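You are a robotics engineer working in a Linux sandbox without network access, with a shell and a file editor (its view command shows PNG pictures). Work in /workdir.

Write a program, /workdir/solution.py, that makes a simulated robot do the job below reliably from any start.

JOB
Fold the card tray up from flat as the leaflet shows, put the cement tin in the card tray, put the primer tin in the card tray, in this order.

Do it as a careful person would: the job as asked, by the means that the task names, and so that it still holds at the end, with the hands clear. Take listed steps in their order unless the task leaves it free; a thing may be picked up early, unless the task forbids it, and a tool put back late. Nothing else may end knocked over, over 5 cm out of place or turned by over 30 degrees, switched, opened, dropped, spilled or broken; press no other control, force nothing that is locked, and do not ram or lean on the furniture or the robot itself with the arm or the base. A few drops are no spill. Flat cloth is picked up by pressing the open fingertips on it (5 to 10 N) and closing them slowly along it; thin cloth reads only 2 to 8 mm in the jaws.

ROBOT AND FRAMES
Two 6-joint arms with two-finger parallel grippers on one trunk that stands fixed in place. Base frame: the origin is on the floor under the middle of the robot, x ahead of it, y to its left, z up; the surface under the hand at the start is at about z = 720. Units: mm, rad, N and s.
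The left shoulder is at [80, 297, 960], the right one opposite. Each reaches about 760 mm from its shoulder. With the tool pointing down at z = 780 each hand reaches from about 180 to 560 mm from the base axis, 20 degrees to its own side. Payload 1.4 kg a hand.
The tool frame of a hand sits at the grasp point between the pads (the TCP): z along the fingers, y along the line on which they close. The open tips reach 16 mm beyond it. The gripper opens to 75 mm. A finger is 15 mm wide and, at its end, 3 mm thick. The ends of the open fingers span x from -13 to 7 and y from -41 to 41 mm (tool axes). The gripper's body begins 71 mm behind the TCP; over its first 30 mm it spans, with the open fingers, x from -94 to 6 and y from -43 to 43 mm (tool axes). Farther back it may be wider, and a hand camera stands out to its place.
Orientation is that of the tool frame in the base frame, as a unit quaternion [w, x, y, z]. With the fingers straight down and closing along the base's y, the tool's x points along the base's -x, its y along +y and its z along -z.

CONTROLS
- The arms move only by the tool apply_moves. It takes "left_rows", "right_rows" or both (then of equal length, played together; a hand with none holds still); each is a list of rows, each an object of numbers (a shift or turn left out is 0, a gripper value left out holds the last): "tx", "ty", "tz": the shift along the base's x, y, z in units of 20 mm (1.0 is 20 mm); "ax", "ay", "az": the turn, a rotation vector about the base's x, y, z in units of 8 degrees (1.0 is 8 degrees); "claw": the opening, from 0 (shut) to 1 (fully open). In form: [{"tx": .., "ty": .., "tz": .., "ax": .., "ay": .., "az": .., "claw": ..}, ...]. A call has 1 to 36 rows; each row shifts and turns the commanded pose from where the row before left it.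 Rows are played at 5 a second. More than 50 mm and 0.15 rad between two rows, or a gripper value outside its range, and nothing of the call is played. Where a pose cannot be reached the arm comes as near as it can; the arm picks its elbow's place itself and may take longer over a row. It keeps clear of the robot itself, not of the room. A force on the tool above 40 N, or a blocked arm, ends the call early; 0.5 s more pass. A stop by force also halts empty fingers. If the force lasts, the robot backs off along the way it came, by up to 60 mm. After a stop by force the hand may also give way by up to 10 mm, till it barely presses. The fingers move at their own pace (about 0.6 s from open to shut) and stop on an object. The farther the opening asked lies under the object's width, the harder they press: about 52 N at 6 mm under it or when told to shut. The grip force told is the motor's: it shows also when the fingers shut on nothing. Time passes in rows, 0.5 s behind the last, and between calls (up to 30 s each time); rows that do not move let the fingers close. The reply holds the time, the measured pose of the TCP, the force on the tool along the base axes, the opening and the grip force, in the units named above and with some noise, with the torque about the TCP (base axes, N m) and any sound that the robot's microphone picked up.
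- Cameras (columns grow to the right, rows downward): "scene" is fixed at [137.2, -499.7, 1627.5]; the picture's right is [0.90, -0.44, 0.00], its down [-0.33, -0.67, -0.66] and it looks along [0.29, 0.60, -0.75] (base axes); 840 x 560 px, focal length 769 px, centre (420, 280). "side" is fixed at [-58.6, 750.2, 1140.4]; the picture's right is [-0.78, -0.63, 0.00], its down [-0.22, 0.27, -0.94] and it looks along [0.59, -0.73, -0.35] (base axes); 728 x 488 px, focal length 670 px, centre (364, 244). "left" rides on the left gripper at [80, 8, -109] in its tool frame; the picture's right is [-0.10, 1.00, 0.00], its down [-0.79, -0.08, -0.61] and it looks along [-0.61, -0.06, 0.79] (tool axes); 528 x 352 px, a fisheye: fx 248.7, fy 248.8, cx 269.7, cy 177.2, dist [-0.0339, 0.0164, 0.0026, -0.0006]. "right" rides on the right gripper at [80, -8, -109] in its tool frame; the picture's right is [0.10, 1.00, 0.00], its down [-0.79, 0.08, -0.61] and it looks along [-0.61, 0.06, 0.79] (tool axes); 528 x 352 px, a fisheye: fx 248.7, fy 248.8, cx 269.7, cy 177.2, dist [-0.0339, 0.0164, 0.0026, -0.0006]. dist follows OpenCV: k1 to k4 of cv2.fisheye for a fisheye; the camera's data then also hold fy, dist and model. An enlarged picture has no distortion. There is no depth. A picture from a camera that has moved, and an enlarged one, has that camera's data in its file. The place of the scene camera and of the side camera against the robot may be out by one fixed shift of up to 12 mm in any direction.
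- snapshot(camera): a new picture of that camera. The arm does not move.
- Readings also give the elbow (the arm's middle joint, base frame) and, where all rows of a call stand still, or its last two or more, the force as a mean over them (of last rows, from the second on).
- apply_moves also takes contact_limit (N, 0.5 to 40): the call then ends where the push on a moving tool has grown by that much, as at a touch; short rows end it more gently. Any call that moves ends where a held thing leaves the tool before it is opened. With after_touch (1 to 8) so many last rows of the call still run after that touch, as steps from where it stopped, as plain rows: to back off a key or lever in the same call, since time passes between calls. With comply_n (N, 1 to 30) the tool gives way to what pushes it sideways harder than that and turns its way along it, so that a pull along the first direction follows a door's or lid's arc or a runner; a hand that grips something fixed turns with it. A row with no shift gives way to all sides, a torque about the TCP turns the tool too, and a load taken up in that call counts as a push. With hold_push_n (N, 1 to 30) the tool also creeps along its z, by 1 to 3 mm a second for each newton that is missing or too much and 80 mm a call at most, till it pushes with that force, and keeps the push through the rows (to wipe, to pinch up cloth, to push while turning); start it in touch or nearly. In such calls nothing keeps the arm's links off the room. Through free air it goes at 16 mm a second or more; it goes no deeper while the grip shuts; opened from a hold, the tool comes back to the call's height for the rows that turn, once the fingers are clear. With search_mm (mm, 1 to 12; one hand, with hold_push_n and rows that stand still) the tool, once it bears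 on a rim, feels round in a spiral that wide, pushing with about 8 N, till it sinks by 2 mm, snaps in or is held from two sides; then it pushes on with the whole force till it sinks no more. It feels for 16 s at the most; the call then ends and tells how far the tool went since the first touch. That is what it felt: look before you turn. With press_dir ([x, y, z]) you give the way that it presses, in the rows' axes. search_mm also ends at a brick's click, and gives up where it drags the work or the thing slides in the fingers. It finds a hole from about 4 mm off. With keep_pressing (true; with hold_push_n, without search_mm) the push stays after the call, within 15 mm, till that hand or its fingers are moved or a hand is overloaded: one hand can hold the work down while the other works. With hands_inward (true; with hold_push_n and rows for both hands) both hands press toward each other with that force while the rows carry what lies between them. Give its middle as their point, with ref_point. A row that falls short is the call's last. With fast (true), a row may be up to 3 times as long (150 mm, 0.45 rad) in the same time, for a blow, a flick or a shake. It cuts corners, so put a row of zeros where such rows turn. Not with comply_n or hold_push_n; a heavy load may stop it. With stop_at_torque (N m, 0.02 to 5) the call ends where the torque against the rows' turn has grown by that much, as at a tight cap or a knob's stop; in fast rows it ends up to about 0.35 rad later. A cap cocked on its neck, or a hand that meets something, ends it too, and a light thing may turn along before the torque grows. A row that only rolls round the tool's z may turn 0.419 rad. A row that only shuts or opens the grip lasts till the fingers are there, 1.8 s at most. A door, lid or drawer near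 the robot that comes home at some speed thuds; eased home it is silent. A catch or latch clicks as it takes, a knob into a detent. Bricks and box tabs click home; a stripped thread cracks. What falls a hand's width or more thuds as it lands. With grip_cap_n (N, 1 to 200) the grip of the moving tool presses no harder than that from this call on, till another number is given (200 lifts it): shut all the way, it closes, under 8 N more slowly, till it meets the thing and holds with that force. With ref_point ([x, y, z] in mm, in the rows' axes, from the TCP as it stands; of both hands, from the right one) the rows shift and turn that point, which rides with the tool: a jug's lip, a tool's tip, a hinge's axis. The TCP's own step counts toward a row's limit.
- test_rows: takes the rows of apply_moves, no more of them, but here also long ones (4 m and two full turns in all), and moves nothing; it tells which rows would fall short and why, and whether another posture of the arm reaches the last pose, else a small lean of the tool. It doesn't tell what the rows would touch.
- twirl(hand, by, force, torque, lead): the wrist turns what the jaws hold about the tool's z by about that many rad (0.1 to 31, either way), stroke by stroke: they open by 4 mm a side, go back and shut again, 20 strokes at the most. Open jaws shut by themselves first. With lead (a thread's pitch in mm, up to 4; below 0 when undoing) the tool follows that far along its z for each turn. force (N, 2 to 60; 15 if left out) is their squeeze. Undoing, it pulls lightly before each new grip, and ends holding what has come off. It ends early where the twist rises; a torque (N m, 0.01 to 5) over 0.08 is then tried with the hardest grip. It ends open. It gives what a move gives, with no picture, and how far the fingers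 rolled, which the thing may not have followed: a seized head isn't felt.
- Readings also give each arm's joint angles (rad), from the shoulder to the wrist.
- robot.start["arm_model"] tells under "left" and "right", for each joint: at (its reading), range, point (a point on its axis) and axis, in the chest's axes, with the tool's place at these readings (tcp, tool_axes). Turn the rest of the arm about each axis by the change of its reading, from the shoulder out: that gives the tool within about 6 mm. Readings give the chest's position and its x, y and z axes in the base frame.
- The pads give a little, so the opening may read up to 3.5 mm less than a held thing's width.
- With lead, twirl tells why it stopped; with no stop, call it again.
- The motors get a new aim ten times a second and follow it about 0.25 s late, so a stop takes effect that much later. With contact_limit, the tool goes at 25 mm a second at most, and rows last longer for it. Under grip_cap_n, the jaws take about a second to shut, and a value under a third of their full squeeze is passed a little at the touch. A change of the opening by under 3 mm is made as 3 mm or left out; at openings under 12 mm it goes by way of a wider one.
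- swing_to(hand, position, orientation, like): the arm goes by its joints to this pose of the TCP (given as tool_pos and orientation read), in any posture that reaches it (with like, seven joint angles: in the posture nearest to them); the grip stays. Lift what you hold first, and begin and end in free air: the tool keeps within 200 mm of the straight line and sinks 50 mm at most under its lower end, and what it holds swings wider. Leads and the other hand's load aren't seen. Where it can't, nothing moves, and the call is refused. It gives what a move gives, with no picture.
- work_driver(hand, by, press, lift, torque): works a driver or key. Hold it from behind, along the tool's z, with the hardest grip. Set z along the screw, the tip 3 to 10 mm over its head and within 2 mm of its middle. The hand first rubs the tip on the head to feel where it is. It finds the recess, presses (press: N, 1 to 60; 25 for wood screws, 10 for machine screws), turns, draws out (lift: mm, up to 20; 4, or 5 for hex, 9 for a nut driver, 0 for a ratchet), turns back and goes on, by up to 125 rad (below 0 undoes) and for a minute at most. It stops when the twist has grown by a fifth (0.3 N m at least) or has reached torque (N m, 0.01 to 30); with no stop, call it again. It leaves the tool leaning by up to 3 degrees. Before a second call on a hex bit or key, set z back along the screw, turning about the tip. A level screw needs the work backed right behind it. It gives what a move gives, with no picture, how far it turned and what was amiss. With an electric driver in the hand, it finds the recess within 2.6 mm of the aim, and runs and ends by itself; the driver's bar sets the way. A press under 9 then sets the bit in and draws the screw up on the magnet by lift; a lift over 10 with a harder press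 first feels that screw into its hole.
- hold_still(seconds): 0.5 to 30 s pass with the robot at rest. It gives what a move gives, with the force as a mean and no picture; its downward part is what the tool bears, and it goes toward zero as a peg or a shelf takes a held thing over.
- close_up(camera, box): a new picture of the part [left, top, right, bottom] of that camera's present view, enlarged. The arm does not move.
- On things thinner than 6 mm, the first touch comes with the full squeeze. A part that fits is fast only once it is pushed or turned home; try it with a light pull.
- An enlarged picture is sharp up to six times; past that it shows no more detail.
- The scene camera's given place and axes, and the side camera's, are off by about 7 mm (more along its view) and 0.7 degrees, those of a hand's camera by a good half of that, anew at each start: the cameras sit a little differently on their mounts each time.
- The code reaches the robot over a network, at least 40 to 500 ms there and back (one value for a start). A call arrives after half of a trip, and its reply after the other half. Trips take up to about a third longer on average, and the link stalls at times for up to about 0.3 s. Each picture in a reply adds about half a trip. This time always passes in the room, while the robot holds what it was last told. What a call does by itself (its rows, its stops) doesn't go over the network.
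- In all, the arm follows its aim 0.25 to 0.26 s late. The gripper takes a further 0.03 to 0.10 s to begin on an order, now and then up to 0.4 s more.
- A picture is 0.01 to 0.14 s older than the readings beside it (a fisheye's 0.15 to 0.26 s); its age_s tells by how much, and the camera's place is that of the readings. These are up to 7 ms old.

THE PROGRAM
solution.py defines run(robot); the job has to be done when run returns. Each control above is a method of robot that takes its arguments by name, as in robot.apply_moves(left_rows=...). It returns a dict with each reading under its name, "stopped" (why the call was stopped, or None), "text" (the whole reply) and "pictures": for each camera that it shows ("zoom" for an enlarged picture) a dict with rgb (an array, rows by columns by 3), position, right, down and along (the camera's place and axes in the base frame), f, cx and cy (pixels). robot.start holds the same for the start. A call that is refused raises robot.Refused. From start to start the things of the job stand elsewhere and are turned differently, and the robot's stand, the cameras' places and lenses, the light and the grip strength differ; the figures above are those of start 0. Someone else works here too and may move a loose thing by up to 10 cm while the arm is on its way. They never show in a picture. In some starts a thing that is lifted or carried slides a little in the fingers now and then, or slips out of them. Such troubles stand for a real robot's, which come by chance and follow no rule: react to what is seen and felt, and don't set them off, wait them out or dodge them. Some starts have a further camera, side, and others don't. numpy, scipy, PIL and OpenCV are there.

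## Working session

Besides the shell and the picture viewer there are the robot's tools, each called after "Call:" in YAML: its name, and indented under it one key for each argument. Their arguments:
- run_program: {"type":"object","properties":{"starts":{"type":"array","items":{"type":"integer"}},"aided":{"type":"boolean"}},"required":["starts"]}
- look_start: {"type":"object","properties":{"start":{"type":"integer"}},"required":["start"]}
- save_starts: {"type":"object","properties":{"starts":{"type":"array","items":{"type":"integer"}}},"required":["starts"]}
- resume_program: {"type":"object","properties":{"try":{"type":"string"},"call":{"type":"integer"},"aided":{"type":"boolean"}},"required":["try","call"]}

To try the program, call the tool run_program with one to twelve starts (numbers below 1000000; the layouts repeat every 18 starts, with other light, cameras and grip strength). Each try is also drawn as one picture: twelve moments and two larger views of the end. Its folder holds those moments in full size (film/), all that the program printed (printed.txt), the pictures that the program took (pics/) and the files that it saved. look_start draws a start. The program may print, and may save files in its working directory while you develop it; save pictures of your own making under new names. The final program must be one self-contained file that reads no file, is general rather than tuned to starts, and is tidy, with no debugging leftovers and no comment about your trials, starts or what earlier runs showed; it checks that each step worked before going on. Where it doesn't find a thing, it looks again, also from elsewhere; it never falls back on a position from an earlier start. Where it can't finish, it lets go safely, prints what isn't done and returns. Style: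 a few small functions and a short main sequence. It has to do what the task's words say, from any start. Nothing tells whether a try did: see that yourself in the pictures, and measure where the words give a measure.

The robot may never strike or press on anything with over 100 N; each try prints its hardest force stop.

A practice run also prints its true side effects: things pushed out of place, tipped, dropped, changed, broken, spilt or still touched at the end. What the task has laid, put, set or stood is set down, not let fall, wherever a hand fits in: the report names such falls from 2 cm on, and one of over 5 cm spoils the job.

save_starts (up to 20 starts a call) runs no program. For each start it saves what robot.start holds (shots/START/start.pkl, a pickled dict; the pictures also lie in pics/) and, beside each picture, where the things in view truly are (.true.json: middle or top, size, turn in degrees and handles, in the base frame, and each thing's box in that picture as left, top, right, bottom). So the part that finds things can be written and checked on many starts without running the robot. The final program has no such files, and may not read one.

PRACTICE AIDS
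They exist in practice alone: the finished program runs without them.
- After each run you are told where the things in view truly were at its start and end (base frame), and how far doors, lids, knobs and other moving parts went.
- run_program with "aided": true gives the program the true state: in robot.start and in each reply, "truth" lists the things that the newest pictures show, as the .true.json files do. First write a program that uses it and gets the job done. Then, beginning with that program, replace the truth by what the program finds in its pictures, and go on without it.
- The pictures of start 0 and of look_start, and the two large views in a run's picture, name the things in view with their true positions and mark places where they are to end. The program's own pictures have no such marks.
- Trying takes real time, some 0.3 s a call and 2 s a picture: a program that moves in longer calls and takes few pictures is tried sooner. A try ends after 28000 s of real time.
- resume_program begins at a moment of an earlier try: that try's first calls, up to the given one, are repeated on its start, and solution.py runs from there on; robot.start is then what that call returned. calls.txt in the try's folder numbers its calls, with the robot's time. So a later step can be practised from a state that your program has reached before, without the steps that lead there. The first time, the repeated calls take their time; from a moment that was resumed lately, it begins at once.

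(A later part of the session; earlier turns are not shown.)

View /workdir/dev/ov0.png

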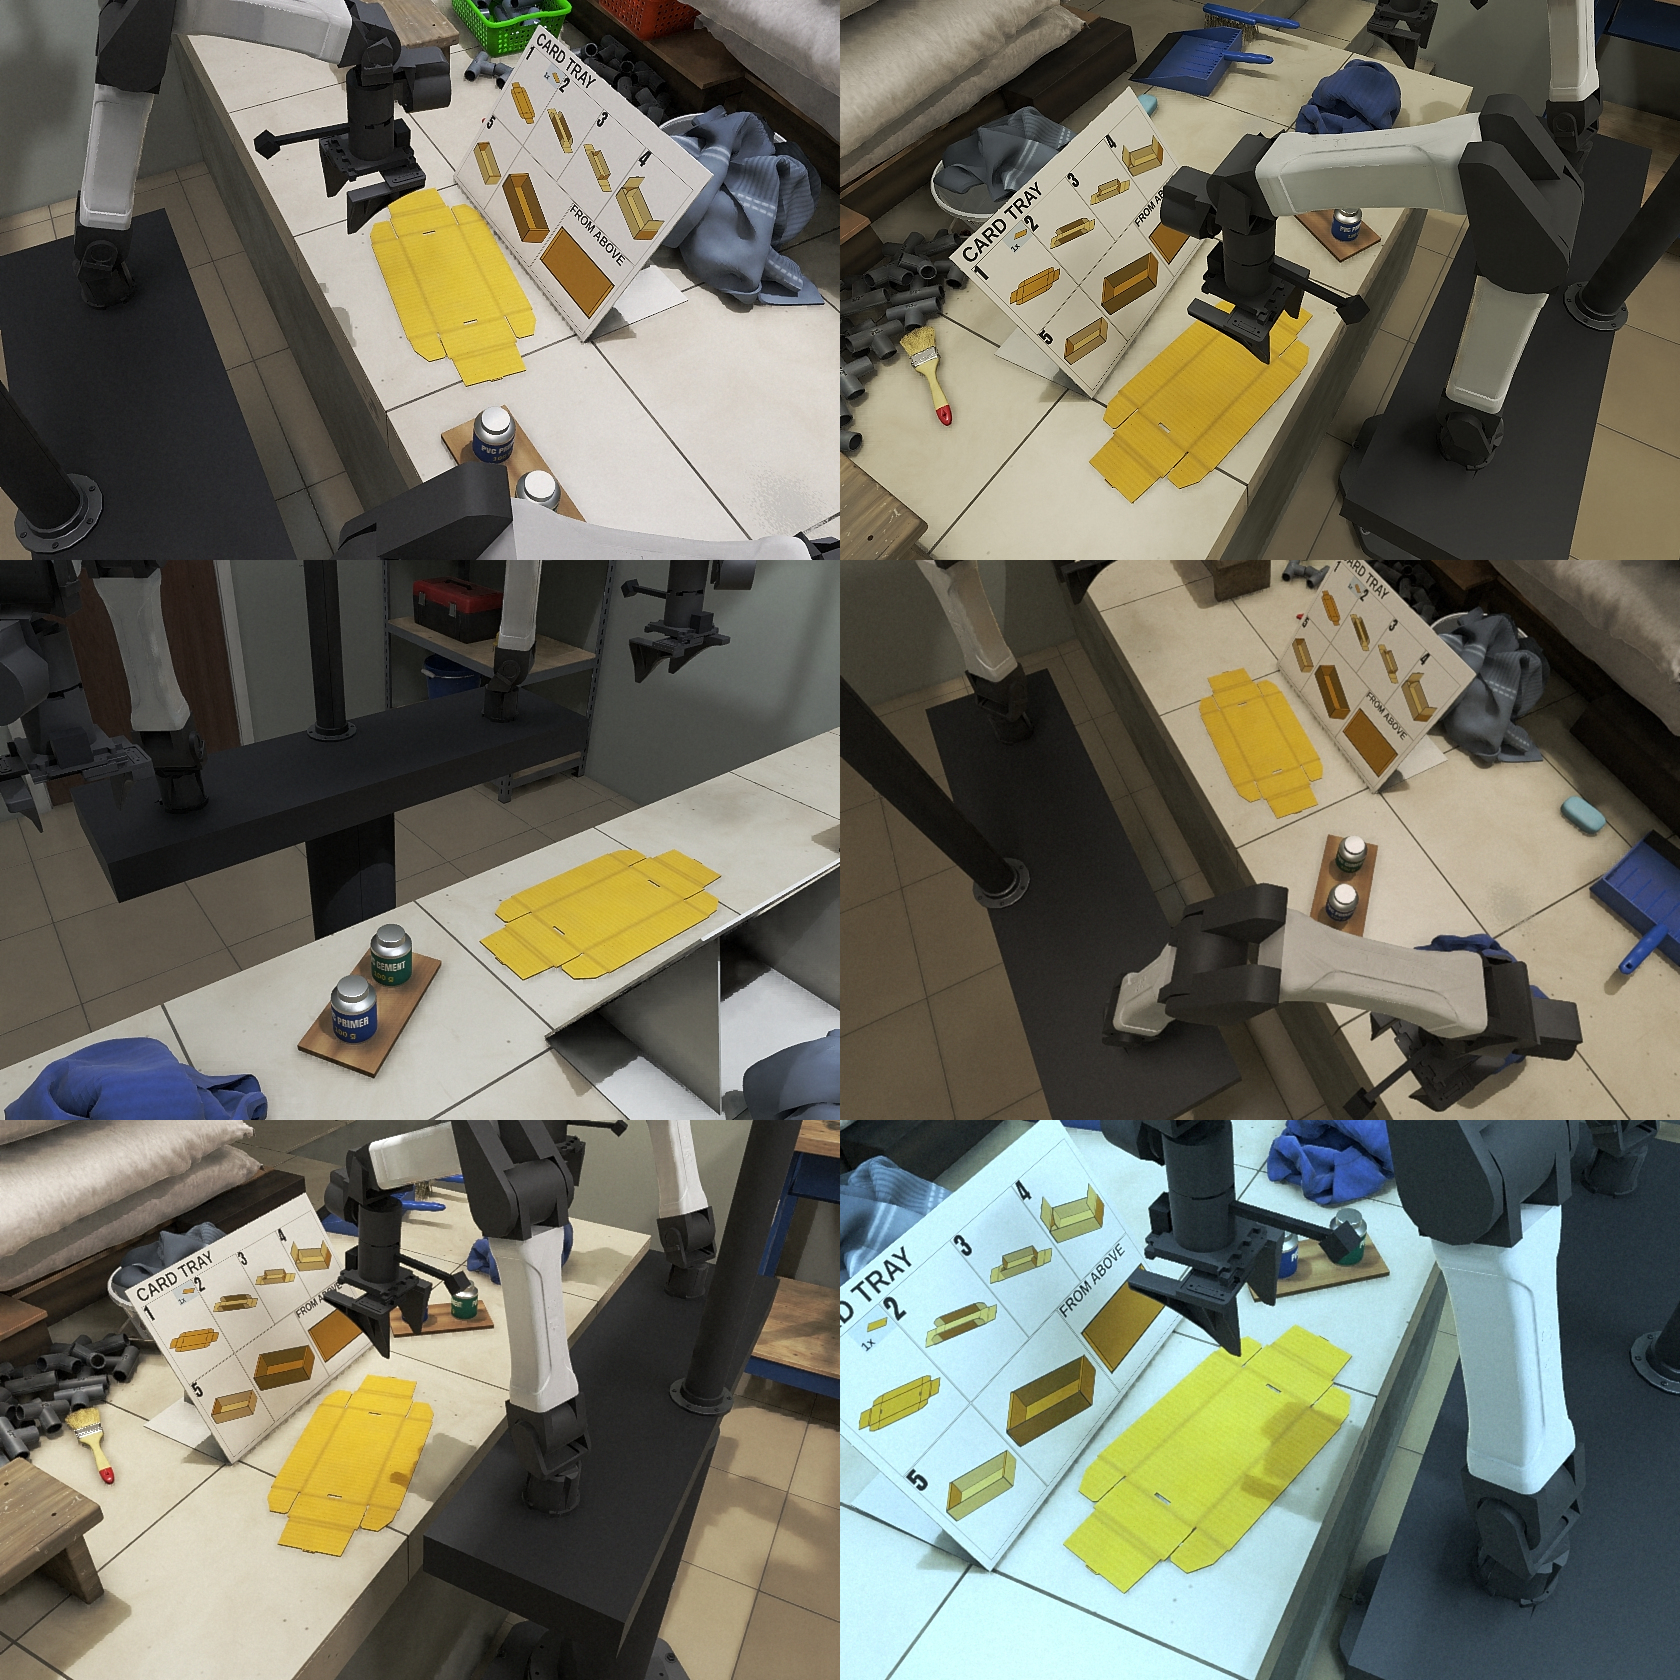

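View /workdir/dev/ov1.png

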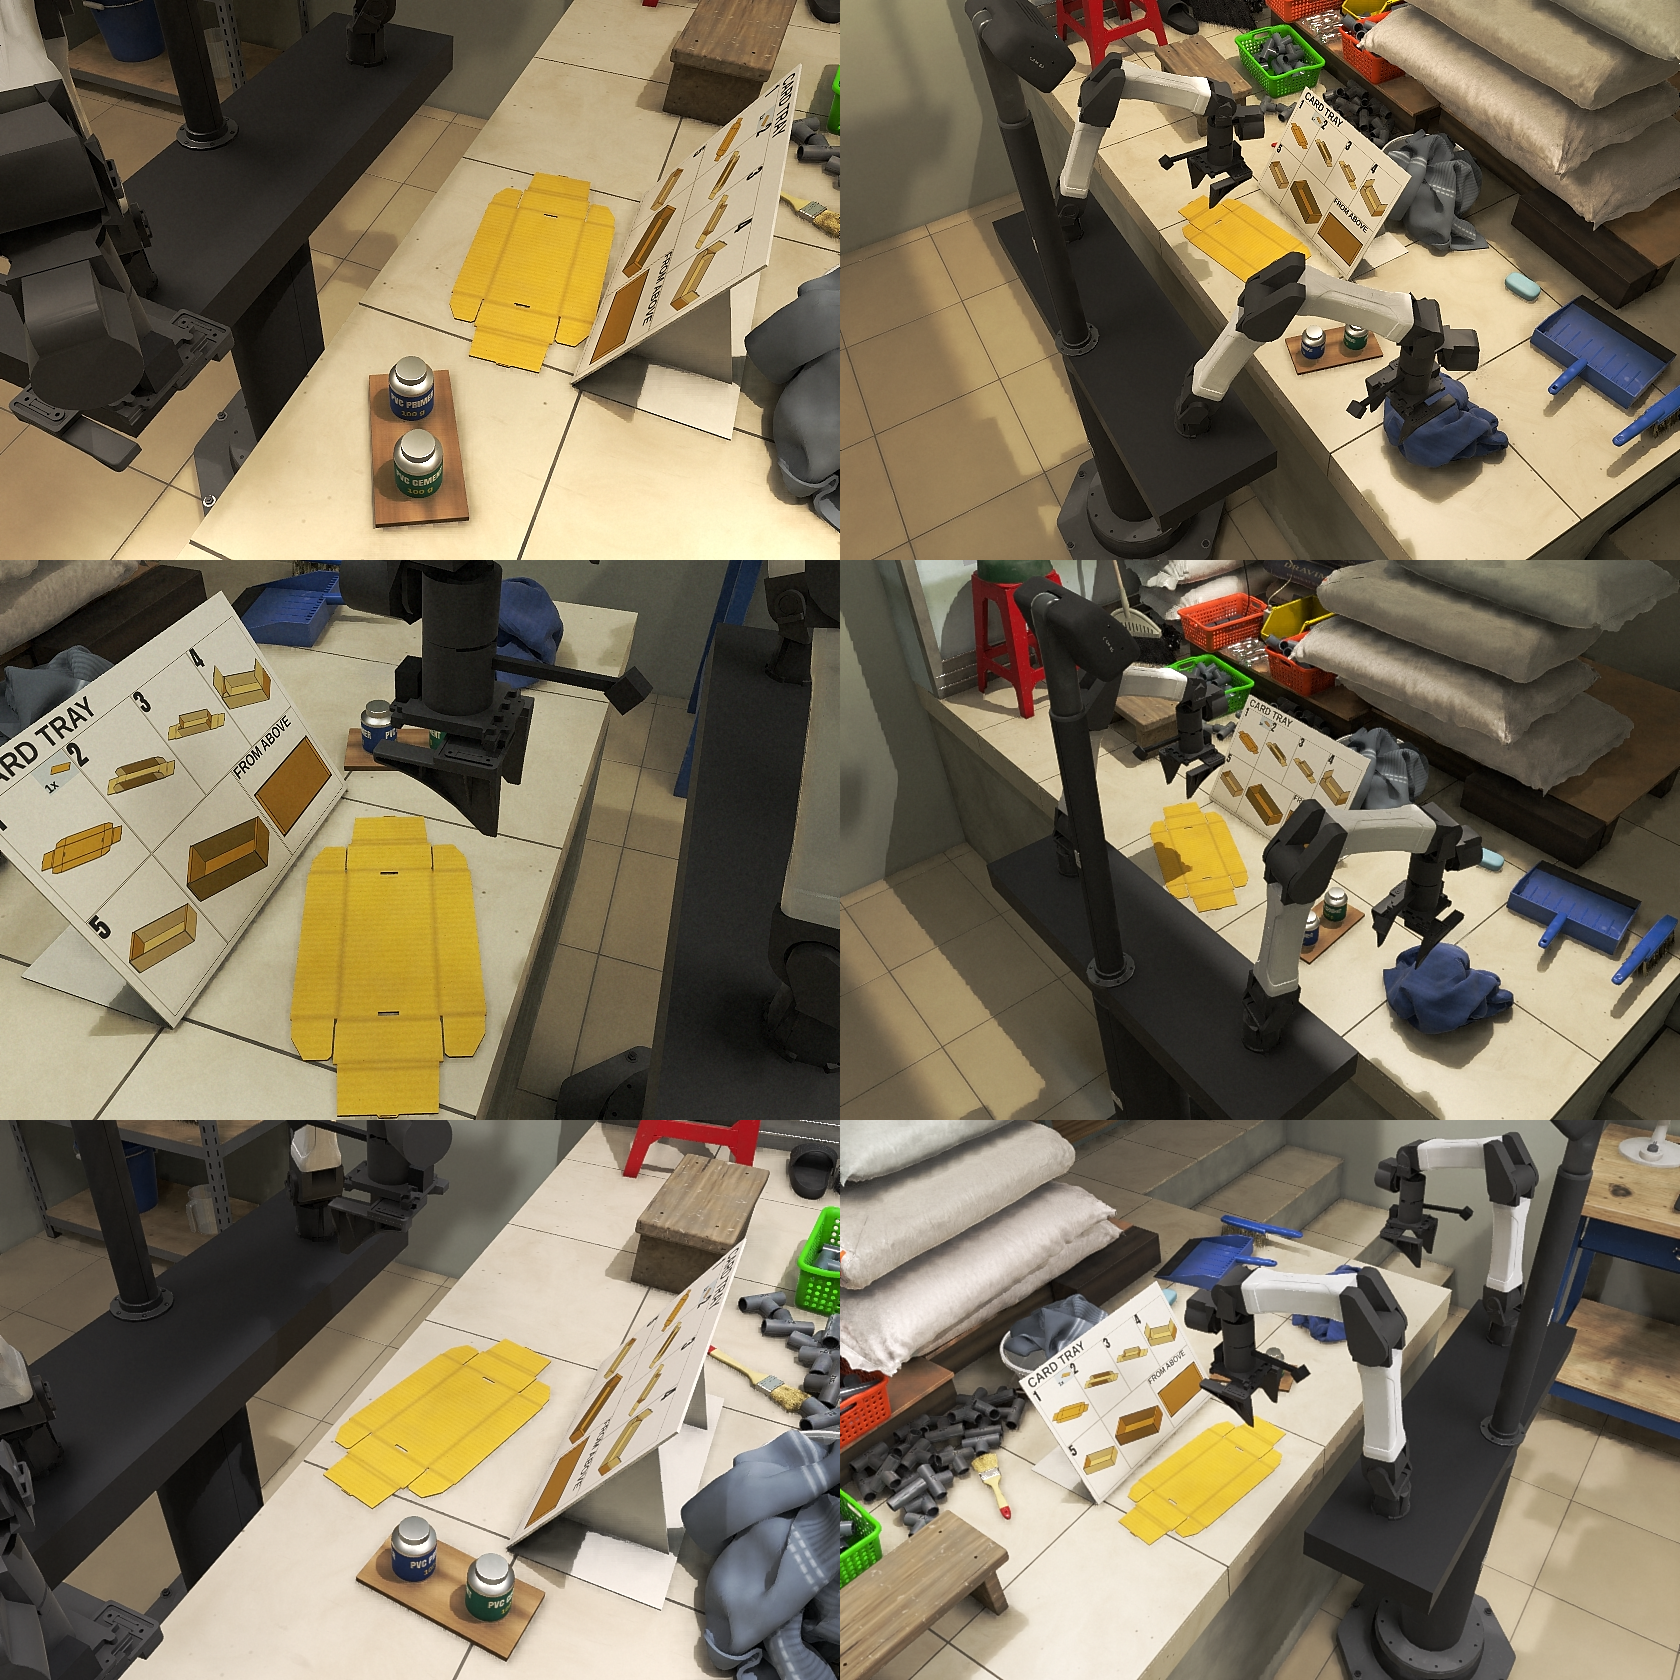

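View /workdir/dev/ov2.png

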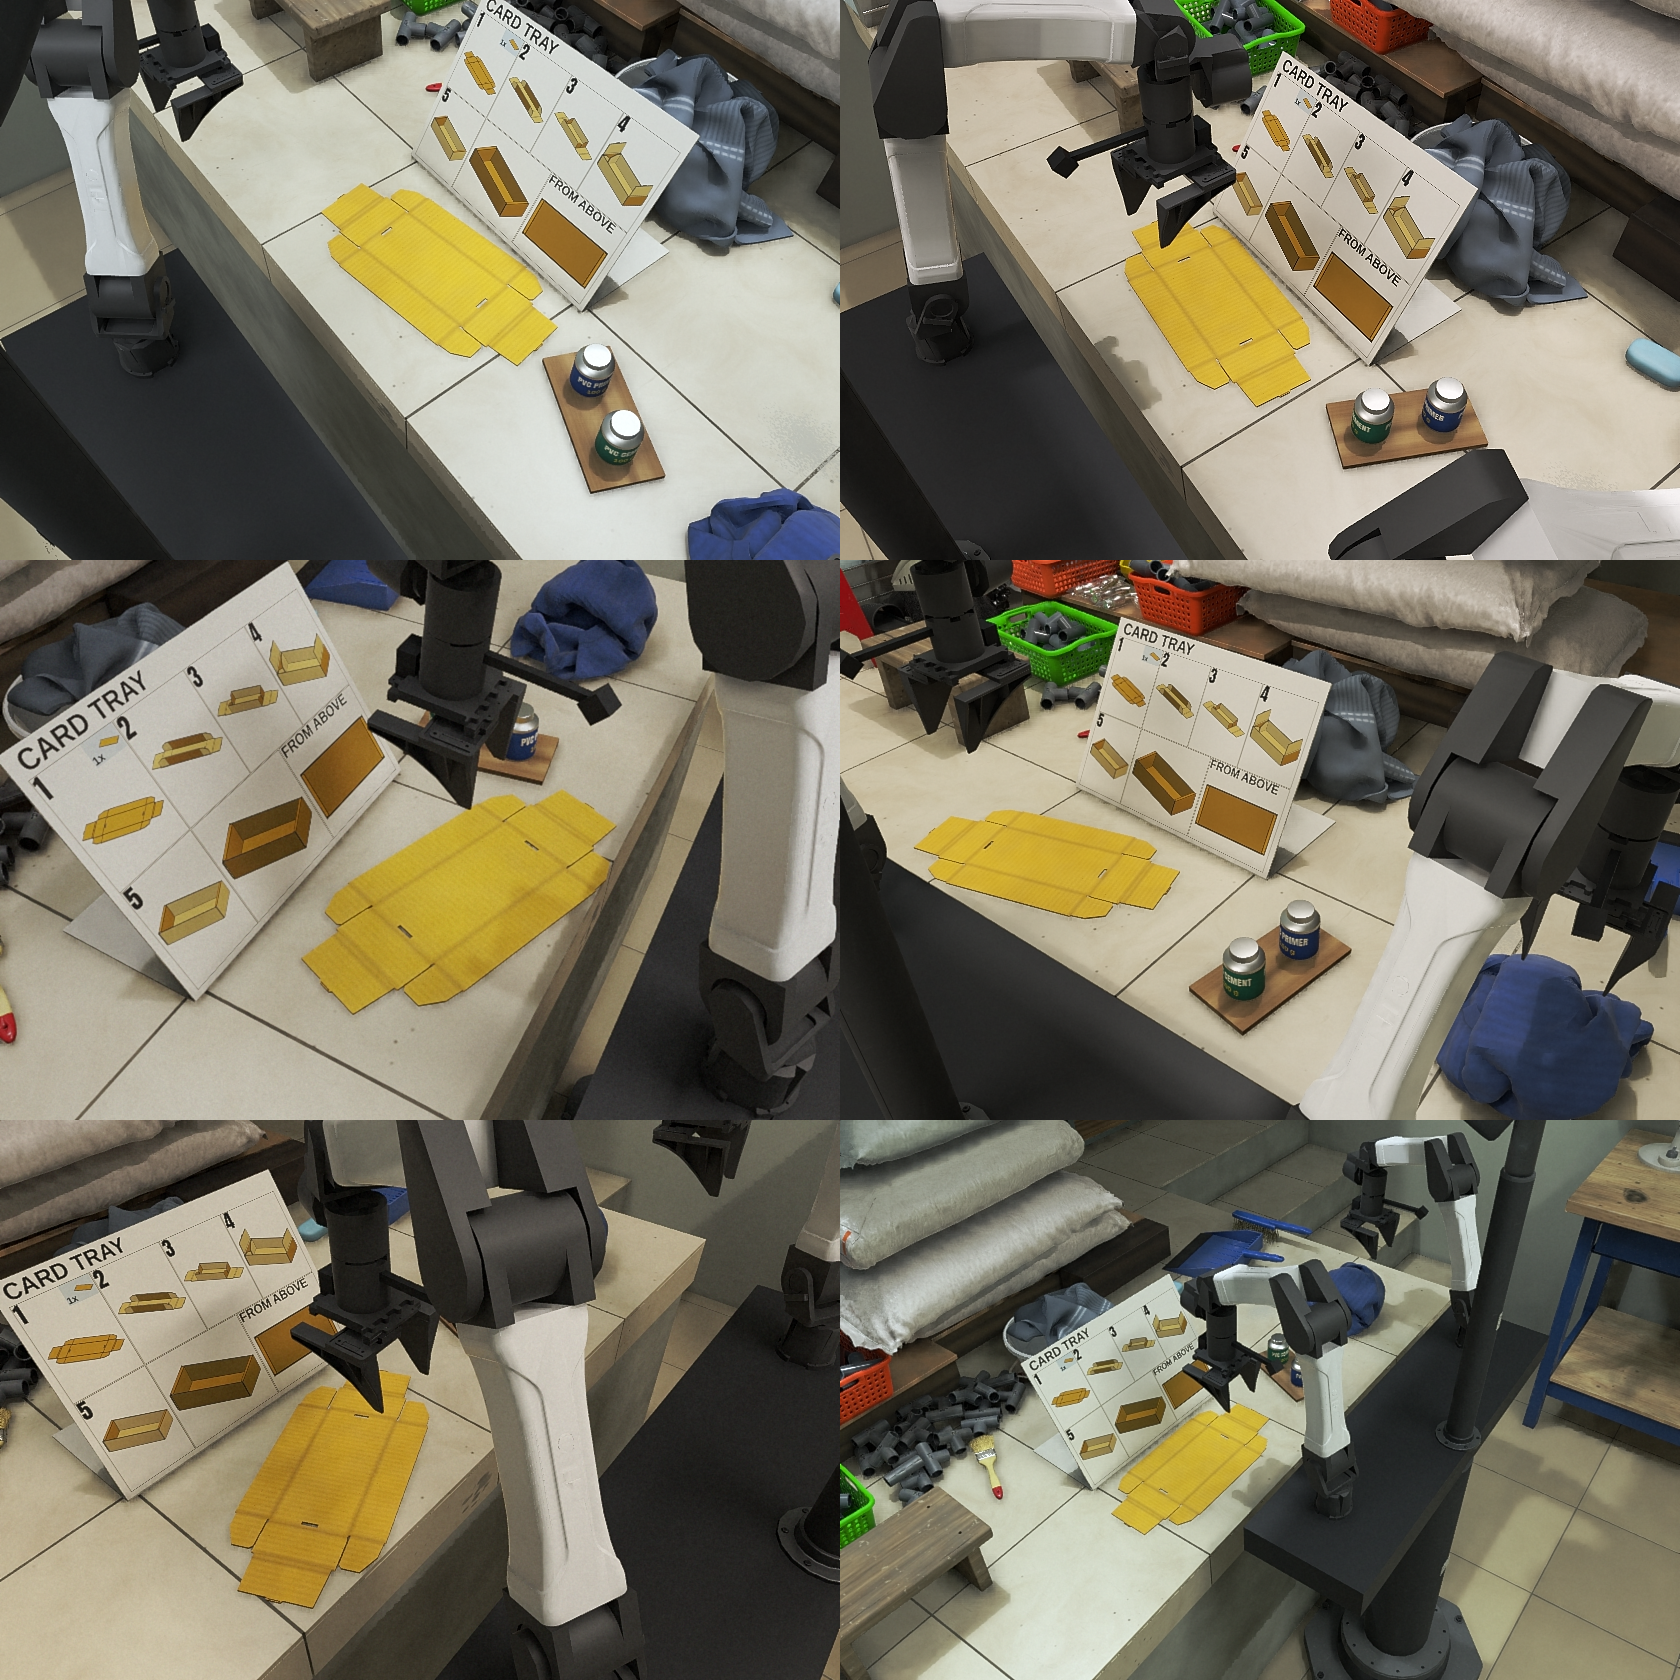

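```bash
cd /workdir && pip list 2>/dev/null | head -40; which gcc g++ cc clang; cat > solution.py <<'EOF'
import numpy as np
from PIL import Image
def run(robot):
    def z(cam, box, name):
        r = robot.close_up(camera=cam, box=box)
        Image.fromarray(r['pictures']['zoom']['rgb']).save(name + '.png')
        print(name, {k: v for k, v in r['pictures']['zoom'].items() if k != 'rgb'}, r['pictures']['zoom']['rgb'].shape)
    z('scene', [0, 30, 360, 470], 'a_leaf')
    z('scene', [90, 60, 300, 250], 'a_leaf2')
    z('scene', [80, 240, 340, 420], 'a_leaf3')
    z('scene', [330, 440, 490, 560], 'a_tab')
    z('scene', [340, 130, 560, 290], 'a_grip')
    r = robot.apply_moves(left_rows=[{'claw': 0}] * 3)
    print(r['text'])
    print(list(r['pictures']))
    z('scene', [340, 130, 560, 290], 'a_grip2')
    z('side', [0, 0, 728, 488], 'a_side')
    print([m for m in dir(robot) if not m.startswith('_')])
EOF
```

```text
which: no gcc in (/usr/local/sbin:/usr/local/bin:/usr/sbin:/usr/bin:/sbin:/bin)
which: no g++ in (/usr/local/sbin:/usr/local/bin:/usr/sbin:/usr/bin:/sbin:/bin)
which: no cc in (/usr/local/sbin:/usr/local/bin:/usr/sbin:/usr/bin:/sbin:/bin)
which: no clang in (/usr/local/sbin:/usr/local/bin:/usr/sbin:/usr/bin:/sbin:/bin)
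```

Call:
run_program:
  starts: [8]
  aided: true

```text
start 8: the program ran to its end; ended at 4 s after 8 calls; force stops 0; side effects: none; picture: runs/002_start8/film.png
truly, at the start (base frame, mm): card tray middle [448.0, 215.0, 721.0], turned 112.0 degrees; cement tin middle [503.0, -155.0, 764.0], turned -70.0 degrees; card tray inside top [444.0, 213.0, 723.0], turned 112.0 degrees; primer tin middle [597.0, -121.0, 764.0], turned -70.0 degrees; blue t-shirt middle [513.0, -456.0, 765.0], its own corners (two of the hem, then the upper outer ends) [[613.0, -500.0, 722.0], [580.0, -481.0, 721.0], [610.0, -416.0, 750.0], [610.0, -431.0, 724.0]], the middle of its top edge [455.0, -434.0, 798.0], 12% lying open; card tray back wall middle [377.0, 187.0, 721.0], turned to -0.0 degrees (shut 90.0, open 0.0); card tray right back ear middle [332.0, 305.0, 721.0], turned to 0.0 degrees (shut 90.0, open 0.0); card tray right outer wall middle [399.0, 338.0, 721.0], turned to 0.0 degrees (shut 90.0, open 0.0); card tray right wall top middle [389.0, 363.0, 721.0], turned to -0.0 degrees (shut 90.0, open 0.0); card tray left back ear middle [426.0, 69.0, 721.0], turned to 0.0 degrees (shut 90.0, open 0.0); card tray right inner wall middle [379.0, 388.0, 721.0], turned to -0.0 degrees (shut 90.0, open 0.0); card tray front wall middle [518.0, 243.0, 721.0], turned to -0.0 degrees (shut 90.0, open 0.0); card tray right front ear middle [470.0, 360.0, 721.0], turned to 0.0 degrees (shut 90.0, open 0.0); card tray left outer wall middle [496.0, 92.0, 721.0], turned to 0.0 degrees (shut 90.0, open 0.0); card tray left wall top middle [507.0, 66.0, 721.0], turned to -0.0 degrees (shut 90.0, open 0.0); card tray left front ear middle [563.0, 124.0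, 721.0], turned to 0.0 degrees (shut 90.0, open 0.0)
truly, at the end (base frame, mm): card tray middle [448.0, 215.0, 721.0], turned 112.0 degrees; cement tin middle [503.0, -155.0, 764.0], turned -70.0 degrees; card tray inside top [444.0, 213.0, 723.0], turned 112.0 degrees; primer tin middle [597.0, -121.0, 764.0], turned -70.0 degrees; blue t-shirt middle [513.0, -456.0, 765.0], its own corners (two of the hem, then the upper outer ends) [[613.0, -500.0, 722.0], [580.0, -481.0, 721.0], [610.0, -416.0, 750.0], [610.0, -431.0, 724.0]], the middle of its top edge [455.0, -434.0, 798.0], 12% lying open; card tray back wall middle [377.0, 187.0, 721.0], turned to -0.0 degrees (shut 90.0, open 0.0); card tray right back ear middle [332.0, 305.0, 721.0], turned to 0.0 degrees (shut 90.0, open 0.0); card tray right outer wall middle [399.0, 338.0, 721.0], turned to 0.0 degrees (shut 90.0, open 0.0); card tray right wall top middle [389.0, 363.0, 721.0], turned to -0.0 degrees (shut 90.0, open 0.0); card tray left back ear middle [426.0, 69.0, 721.0], turned to 0.0 degrees (shut 90.0, open 0.0); card tray right inner wall middle [379.0, 388.0, 721.0], turned to -0.0 degrees (shut 90.0, open 0.0); card tray front wall middle [518.0, 243.0, 721.0], turned to -0.0 degrees (shut 90.0, open 0.0); card tray right front ear middle [470.0, 360.0, 721.0], turned to 0.0 degrees (shut 90.0, open 0.0); card tray left outer wall middle [496.0, 92.0, 721.0], turned to 0.0 degrees (shut 90.0, open 0.0); card tray left wall top middle [507.0, 66.0, 721.0], turned to -0.0 degrees (shut 90.0, open 0.0); card tray left front ear middle [563.0, 124.0, 721.0], turned to 0.0 degrees (shut 90.0, open 0.0)
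truly, parts that move: card tray back wall turns from 90 (shut) to 0 (open) degrees: -0 at the start, -0 to -0 on the way, -0 at the end; card tray right back ear turns from 90 (shut) to 0 (open) degrees: 0 at the start, 0 to 0 on the way, 0 at the end; card tray right outer wall turns from 90 (shut) to 0 (open) degrees: 0 at the start, 0 to 0 on the way, 0 at the end; card tray right wall top turns from 90 (shut) to 0 (open) degrees: -0 at the start, -0 to -0 on the way, -0 at the end; card tray left back ear turns from 90 (shut) to 0 (open) degrees: 0 at the start, 0 to 0 on the way, 0 at the end; card tray right inner wall turns from 90 (shut) to 0 (open) degrees: -0 at the start, -0 to -0 on the way, -0 at the end; card tray front wall turns from 90 (shut) to 0 (open) degrees: -0 at the start, -0 to -0 on the way, -0 at the end; card tray right front ear turns from 90 (shut) to 0 (open) degrees: 0 at the start, 0 to 0 on the way, 0 at the end
28]), 'f': 912.0, 'cx': 534.5, 'cy': 318.2, 'age_s': 0.067} (560, 840, 3)
a_leaf2 {'position': array([ 234.1,  690.5, 1342.8]), 'right': array([-0.9392, -0.3435,  0.    ]), 'down': array([-0.2311,  0.6319, -0.7398]), 'along': array([ 0.2541, -0.6948, -0.6728]), 'f': 2111.9, 'cx': 1083.2, 'cy': 648.4, 'age_s': 0.069} (560, 840, 3)
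a_leaf3 {'position': array([ 234.1,  690.5, 1342.8]), 'right': array([-0.9392, -0.3435,  0.    ]), 'down': array([-0.2311,  0.6319, -0.7398]), 'along': array([ 0.2541, -0.6948, -0.6728]), 'f': 2229.2, 'cx': 1073.3, 'cy': 124.4, 'age_s': 0.08} (560, 840, 3)
a_tab {'position': array([ 234.1,  690.5, 1342.8]), 'right': array([-0.9392, -0.3435,  0.    ]), 'down': array([-0.2311,  0.6319, -0.7398]), 'along': array([ 0.2541, -0.6948, -0.6728]), 'f': 3343.8, 'cx': 466.7, 'cy': -746.7, 'age_s': 0.092} (560, 840, 3)
a_grip {'position': array([ 234.1,  690.5, 1342.8]), 'right': array([-0.9392, -0.3435,  0.    ]), 'down': array([-0.2311,  0.6319, -0.7398]), 'along': array([ 0.2541, -0.6948, -0.6728]), 'f': 2507.9, 'cx': 315.0, 'cy': 525.0, 'age_s': 0.087} (560, 840, 3)
time: 3.7
left_tool_pos: [333.8, 212.6, 956.1]
left_orientation: [0.0, -0.001, 1.0, 0.002]
left_wrist_force: [-0.1, -0.8, 0.8]
left_mean force: [0.82, -0.18, 0.25]
left_wrist_torque: [-0.01, -0.01, 0.01]
left_opening: 0.0
left_gripper_force: 40.9
left_joint angles: [0.269, 0.223, 0.0, 1.672, 1.248, 1.574, 0.272]
left_elbow: [136.1, 279.0, 1217.0]
right_tool_pos: [358.4, -483.8, 933.4]
right_orientation: [0.002, 0.001, 1.0, -0.008]
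right_wrist_force: [-0.2, -0.1, 0.3]
right_mean force: [0.31, -0.3, -0.05]
right_wrist_torque: [0.0, 0.01, -0.03]
right_opening: 74.9
right_gripper_force: 0.0
right_joint angles: [-0.487, 0.452, 0.0, 1.454, 1.227, 1.585, -0.485]
right_elbow: [179.0, -363.1, 1197.8]
left joints allow a turn about the tool's z of: [2.443, -1.745]
chest position: [0.1, 0.1, 960.0]
chest axes: [[1.0, 0.0, 0.0], [0.0, 1.0, 0.0], [0.0, 0.0, 1.0]]
[]
a_grip2 {'position': array([ 234.1,  690.5, 1342.8]), 'right': array([-0.9392, -0.3435,  0.    ]), 'down': array([-0.2311,  0.6319, -0.7398]), 'along': array([ 0.2541, -0.6948, -0.6728]), 'f': 2507.9, 'cx': 315.0, 'cy': 525.0, 'age_s': 0.057} (560, 840, 3)
a_side {'position': array([-218.4,  989. , 1099. ]), 'right': array([-0.7757, -0.6311,  0.    ]), 'down': array([-0.1402,  0.1723, -0.975 ]), 'along': array([ 0.6153, -0.7564, -0.2221]), 'f': 670.4, 'cx': 364.0, 'cy': 244.0, 'age_s': 0.117} (488, 728, 3)
['Refused', 'start']
```

```bash
cd /workdir && ls -R runs/002_start8 | head -50; cat runs/002_start8/calls.txt; ls; python3 -c "
from PIL import Image
import glob
fs=['a_leaf2','a_leaf3','a_tab','a_grip2']
im=Image.new('RGB',(1680,1120))
for i,f in enumerate(fs): im.paste(Image.open(glob.glob('runs/002_start8/**/'+f+'.png',recursive=True)[0]),((i%2)*840,(i//2)*560))
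im.save('dev/t.png')"
```

```text
runs/002_start8:
a_grip.png
a_grip2.png
a_leaf.png
a_leaf2.png
a_leaf3.png
a_side.png
a_tab.png
calls.txt
film
film.png
pics
printed.txt
solution.py

runs/002_start8/film:
00_0s.png
01_0s.png
02_0s.png
03_0s.png
04_0s.png
05_0s.png
06_4s.png
07_4s.png
08_4s.png
09_4s.png
10_4s.png
11_4s.png

runs/002_start8/pics:
000_left.json
000_left.png
000_right.json
000_right.png
000_scene.json
000_scene.png
000_side.json
000_side.png
001_zoom.json
001_zoom.png
002_zoom.json
002_zoom.png
003_zoom.json
003_zoom.png
004_zoom.json
004_zoom.png
005_zoom.json
005_zoom.png
007_zoom.json
007_zoom.png
1 0.1 s close_up
2 0.5 s close_up
3 0.9 s close_up
4 1.3 s close_up
5 1.8 s close_up
6 3.7 s apply_moves
7 3.8 s close_up
8 4.2 s close_up
dev
pics
runs
shots
solution.py
start0
```

View /workdir/dev/t.png

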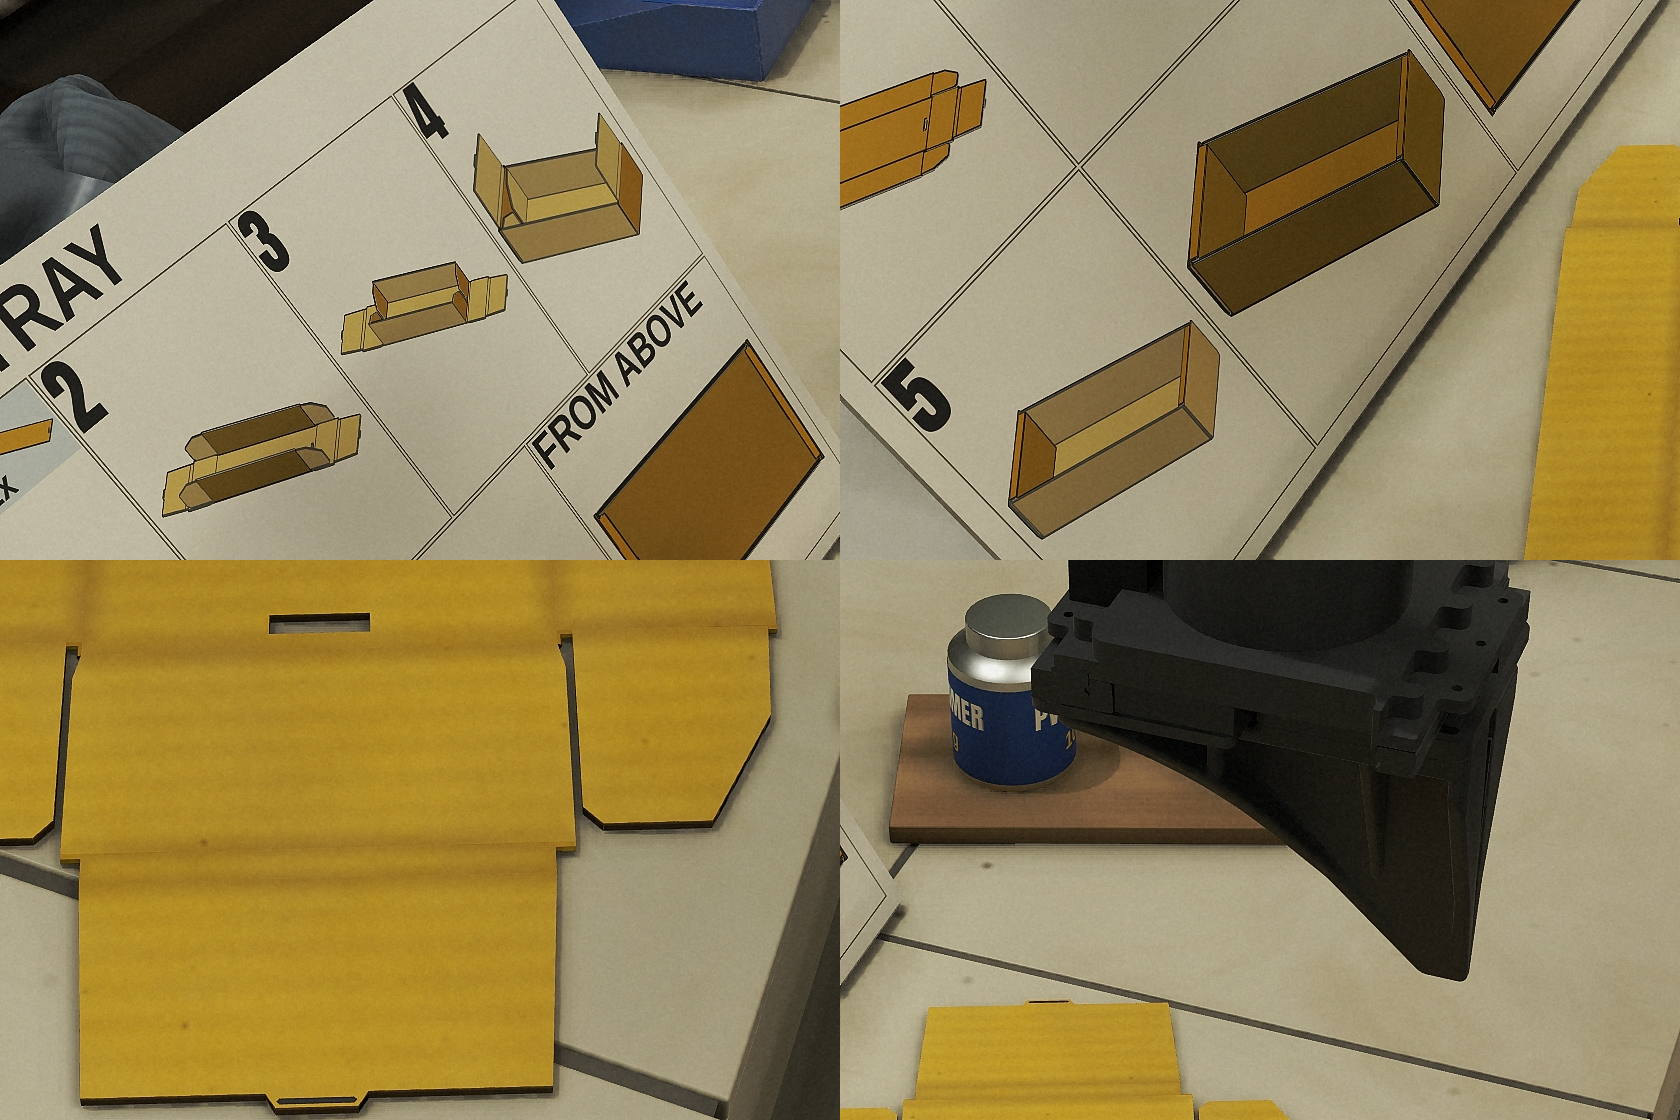

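```bash
cd /workdir
cat > dev/lib0.py <<'EOF'
import pickle
import numpy as np
import cv2
from scipy.spatial.transform import Rotation as Rot, Slerp
np.set_printoptions(precision=1, suppress=True, linewidth=200)
DOWN = np.diag([-1.0, 1.0, -1.0])
def rot(axis, deg):
    a = np.asarray(axis, float)
    return Rot.from_rotvec(a / np.linalg.norm(a) * np.radians(deg)).as_matrix()
X, Y, Z = np.eye(3)
def qmat(q):
    return Rot.from_quat([q[1], q[2], q[3], q[0]]).as_matrix()
def rv(R):
    return np.degrees(Rot.from_matrix(R).as_rotvec())
class Bot:
    def __init__(s, robot):
        s.r = robot; s.last = robot.start; s.log = []
        s.cmd = {h: s.read(h) for h in ('left', 'right')}
    def read(s, h):
        return np.array(s.last[h + '_tool_pos']), qmat(s.last[h + '_orientation'])
    def note(s, r, tag=''):
        if 'left_tool_pos' in r: s.last = r
        s.log.append((tag, {k: v for k, v in r.items() if k != 'pictures'}, dict(s.cmd)))
        return r
    def rows(s, h, p, R, step=20, deg=6, claw=None):
        p0, R0 = s.cmd[h]
        d = np.asarray(p, float) - p0; w = rv(R @ R0.T)
        n = int(max(1, np.ceil(np.linalg.norm(d) / step), np.ceil(np.linalg.norm(w) / deg)))
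        row = dict(zip(('tx', 'ty', 'tz', 'ax', 'ay', 'az'), map(float, np.r_[d / 20, w / 8] / n)))
        if claw is not None: row['claw'] = claw
        s.cmd[h] = (np.array(p, float), R)
        return [row] * n
    def go(s, h, p, R=None, step=20, deg=6, claw=None, rest=0, **kw):
        rows = s.rows(h, p, s.cmd[h][1] if R is None else R, step, deg, claw) + [{}] * rest
        for i in range(0, len(rows), 36):
            r = s.note(s.r.apply_moves(**{h + '_rows': rows[i:i + 36]}, **kw))
            if r['stopped']: print('STOP', r['stopped']); break
        return r
    def show(s, h, tag=''):
        p, R = s.read(h)
        print(tag, h[0], 'p', p, 'dp', p - s.cmd[h][0], 'dR', rv(R @ s.cmd[h][1].T), 'F', s.last[h + '_wrist_force'])
    def pic(s, cam, name, box=None):
        r = s.r.snapshot(camera=cam) if box is None else s.r.close_up(camera=cam, box=box)
        p = r['pictures'][cam if box is None else 'zoom']
        pickle.dump(dict(pic=p, last={k: v for k, v in s.last.items() if k != 'pictures'}, reply={k: v for k, v in r.items() if k != 'pictures'}), open(name + '.pkl', 'wb'))
        cv2.imwrite(name + '.png', p['rgb'][..., ::-1])
        s.truth = {t['name']: t for t in r.get('truth', [])}
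        return p
EOF
cat > dev/mk.sh <<'EOF'
#!/bin/bash
cd /workdir; cat "$@" > solution.py; python3 -m py_compile solution.py; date
EOF
chmod +x dev/mk.sh
cat > dev/e1.py <<'EOF'
def run(robot):
    b = Bot(robot)
    L = 'left'
    b.go(L, [330, 300, 930], DOWN); b.show(L, 'a')
    b.go(L, [330, 300, 930], DOWN); b.show(L, 'same')
    b.go(L, [330, 300, 930], DOWN); b.show(L, 'same')
    for i in range(4):
        b.go(L, b.cmd[L][0] + [0, 0, -2]); b.show(L, 'dn')
    for i in range(4):
        b.go(L, b.cmd[L][0] + [0, -2, 0]); b.show(L, 'y')
    b.go(L, [400, 90, 900], rot(Y, 25) @ DOWN, rest=2); b.show(L, 'look')
    b.pic(L, 'top'); print(list(b.last.keys()))
    b.pic(L, 'topz', [0, 0, 528, 352])
    b.pic(L, 'topz1', [60, 40, 300, 200])
    b.pic(L, 'topz2', [240, 40, 480, 200])
    b.go(L, [400, 90, 800], DOWN, rest=2); b.show(L, 'low')
    b.pic('scene', 's0'); b.pic('side', 's1')
    r = b.go(L, [400, 90, 725], DOWN, claw=0, contact_limit=4); b.show(L, 'touch'); print(r['text'])
    b.go(L, b.cmd[L][0]); b.show(L, 'same')
    b.go(L, b.cmd[L][0] + [0, 0, 20]); b.show(L, 'up20')
EOF
dev/mk.sh dev/lib0.py dev/e1.py
```

```text
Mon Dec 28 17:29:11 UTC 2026
```

Call:
run_program:
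  starts: [6]
  aided: true

```text
start 6: the program ran to its end; ended at 22 s after 22 calls; force stops 0; side effects: none; picture: runs/003_start6/film.png
truly, at the start (base frame, mm): card tray middle [444.0, 86.0, 721.0], turned -84.0 degrees; cement tin middle [438.0, -319.0, 764.0], turned 29.0 degrees; card tray inside top [448.0, 87.0, 723.0], turned -84.0 degrees; primer tin middle [389.0, -232.0, 764.0], turned 29.0 degrees; blue t-shirt middle [463.0, -556.0, 765.0], its own corners (two of the hem, then the upper outer ends) [[563.0, -600.0, 722.0], [530.0, -581.0, 721.0], [560.0, -516.0, 750.0], [560.0, -531.0, 724.0]], the middle of its top edge [405.0, -534.0, 798.0], 12% lying open; card tray left inner wall middle [424.0, 272.0, 721.0], turned to -0.0 degrees (shut 90.0, open 0.0); card tray left wall top middle [427.0, 245.0, 721.0], turned to -0.0 degrees (shut 90.0, open 0.0); card tray left front ear middle [357.0, 205.0, 721.0], turned to 0.0 degrees (shut 90.0, open 0.0); tin board middle [413.0, -275.0, 724.0], turned 29.0 degrees; card tray left outer wall middle [430.0, 218.0, 721.0], turned to 0.0 degrees (shut 90.0, open 0.0); card tray left back ear middle [504.0, 221.0, 721.0], turned to 0.0 degrees (shut 90.0, open 0.0)
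truly, at the end (base frame, mm): card tray middle [444.0, 86.0, 721.0], turned -84.0 degrees; cement tin middle [438.0, -319.0, 764.0], turned 29.0 degrees; card tray inside top [448.0, 87.0, 723.0], turned -84.0 degrees; primer tin middle [389.0, -232.0, 764.0], turned 29.0 degrees; card tray left front ear middle [357.0, 205.0, 722.0], turned to 0.0 degrees (shut 90.0, open 0.0); card tray front wall middle [369.0, 78.0, 721.0], turned to -0.0 degrees (shut 90.0, open 0.0); card tray left outer wall middle [430.0, 218.0, 722.0], turned to 0.0 degrees (shut 90.0, open 0.0); card tray left wall top middle [427.0, 245.0, 722.0], turned to -0.0 degrees (shut 90.0, open 0.0); card tray left inner wall middle [424.0, 272.0, 722.0], turned to -0.0 degrees (shut 90.0, open 0.0); card tray left back ear middle [504.0, 221.0, 721.0], turned to -0.0 degrees (shut 90.0, open 0.0); card tray back wall middle [519.0, 94.0, 721.0], turned to -0.0 degrees (shut 90.0, open 0.0); card tray right front ear middle [384.0, -48.0, 722.0], turned to 0.0 degrees (shut 90.0, open 0.0); card tray right outer wall middle [458.0, -45.0, 721.0], turned to -0.0 degrees (shut 90.0, open 0.0); card tray right wall top middle [461.0, -73.0, 721.0], turned to -0.0 degrees (shut 90.0, open 0.0); card tray right back ear middle [531.0, -32.0, 721.0], turned to -0.0 degrees (shut 90.0, open 0.0); card tray right inner wall middle [464.0, -99.0, 721.0], turned to -0.0 degrees (shut 90.0, open 0.0)
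truly, parts that move: card tray left inner wall turns from 90 (shut) to 0 (open) degrees: -0 at the start, -0 to -0 on the way, -0 at the end; card tray left wall top turns from 90 (shut) to 0 (open) degrees: -0 at the start, -0 to -0 on the way, -0 at the end; card tray left front ear turns from 90 (shut) to 0 (open) degrees: 0 at the start, 0 to 0 on the way, 0 at the end; card tray left outer wall turns from 90 (shut) to 0 (open) degrees: 0 at the start, 0 to 0 on the way, 0 at the end; card tray left back ear turns from 90 (shut) to 0 (open) degrees: 0 at the start, 0 to 0 on the way, -0 at the end; card tray front wall turns from 90 (shut) to 0 (open) degrees: -0 at the start, -0 to -0 on the way, -0 at the end; card tray back wall turns from 90 (shut) to 0 (open) degrees: -0 at the start, -0 to -0 on the way, -0 at the end; card tray right front ear turns from 90 (shut) to 0 (open) degrees: 0 at the start, 0 to 0 on the way, 0 at the end
29.6 300.  923.7] dp [-0.4  0.   1.7] dR [-0.1  0.  -0.1] F [-0.1, 0.5, 1.6]
y l p [328.5 298.6 923. ] dp [-1.5  0.6  1. ] dR [-0.1  0.3 -0.1] F [-4.0, 0.8, -1.5]
y l p [328.8 296.1 922.9] dp [-1.2  0.1  0.9] dR [-0.1  0.3 -0.2] F [-1.4, 0.2, -0.6]
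y l p [328.6 294.6 922.5] dp [-1.4  0.6  0.5] dR [-0.1  0.3 -0.2] F [-3.5, 0.7, -2.0]
y l p [329.4 292.6 922.5] dp [-0.6  0.6  0.5] dR [-0.1  0.2 -0.1] F [-0.3, 0.7, 0.5]
look l p [379.9 146.  905. ] dp [-20.1  56.    5. ] dR [-0.3 -7.6 -0.2] F [-2.0, 1.9, -1.4]
['stopped', 'text', 'time', 'left_tool_pos', 'left_orientation', 'left_wrist_force', 'left_wrist_torque', 'left_opening', 'left_gripper_force', 'left_joint angles', 'left_elbow', 'left hand out of reach, approached as far as the arm can', 'right_tool_pos', 'right_orientation', 'right_wrist_force', 'right_wrist_torque', 'right_opening', 'right_gripper_force', 'right_joint angles', 'right_elbow', "left joints allow a turn about the tool's z of", 'chest position', 'chest axes', 'truth', 'pictures']
low l p [379.8 144.1 802.3] dp [-20.2  54.1   2.3] dR [-0.3 -6.9 -0.2] F [1.3, 0.3, -0.6]
STOP stopped in row 4 (left hand): the force on the tool changed by as much as was asked; the commanded pose now lies on the row's line, as far along as the tool got
touch l p [380.4 143.6 739. ] dp [-19.6  53.6  14. ] dR [-0.3 -7.2  0.1] F [0.2, -0.4, -0.1]
time: 20.1
left_tool_pos: [380.4, 143.6, 739.0]
left_orientation: [0.063, -0.001, 0.998, -0.003]
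left_wrist_force: [0.2, -0.4, -0.1]
left_wrist_torque: [0.03, 0.02, -0.01]
left_opening: 0.0
left_gripper_force: 43.5
left_joint angles: [0.426, 0.702, 0.0, 1.897, 0.428, 1.618, 0.424]
left_elbow: [233.0, 221.0, 1162.0]
right_tool_pos: [238.4, -489.1, 970.9]
right_orientation: [-0.001, 0.001, 1.0, -0.01]
right_wrist_force: [0.3, 0.3, -1.2]
right_wrist_torque: [0.04, -0.03, -0.02]
right_opening: 74.9
right_gripper_force: 0.1
right_joint angles: [-0.695, 0.065, 0.0, 1.794, 1.271, 1.587, -0.695]
right_elbow: [89.0, -323.9, 1223.0]
left joints allow a turn about the tool's z of: [2.618, -1.571]
chest position: [0.1, -0.1, 959.9]
chest axes: [[1.0, 0.0, 0.0], [0.0, 1.0, 0.0], [0.0, 0.0, 1.0]]
stopped in row 4 (left hand): the force on the tool changed by as much as was asked; the commanded pose now lies on the row's line, as far along as the tool got
same l p [380.2 143.2 739. ] dp [-19.8  53.2  14. ] dR [-0.3 -7.2  0.1] F [1.1, 0.0, -0.2]
up20 l p [378.1 144.7 756.6] dp [-21.9  54.7  11.6] dR [-0.1 -6.9  0.1] F [-0.5, 0.9, -0.4]
```

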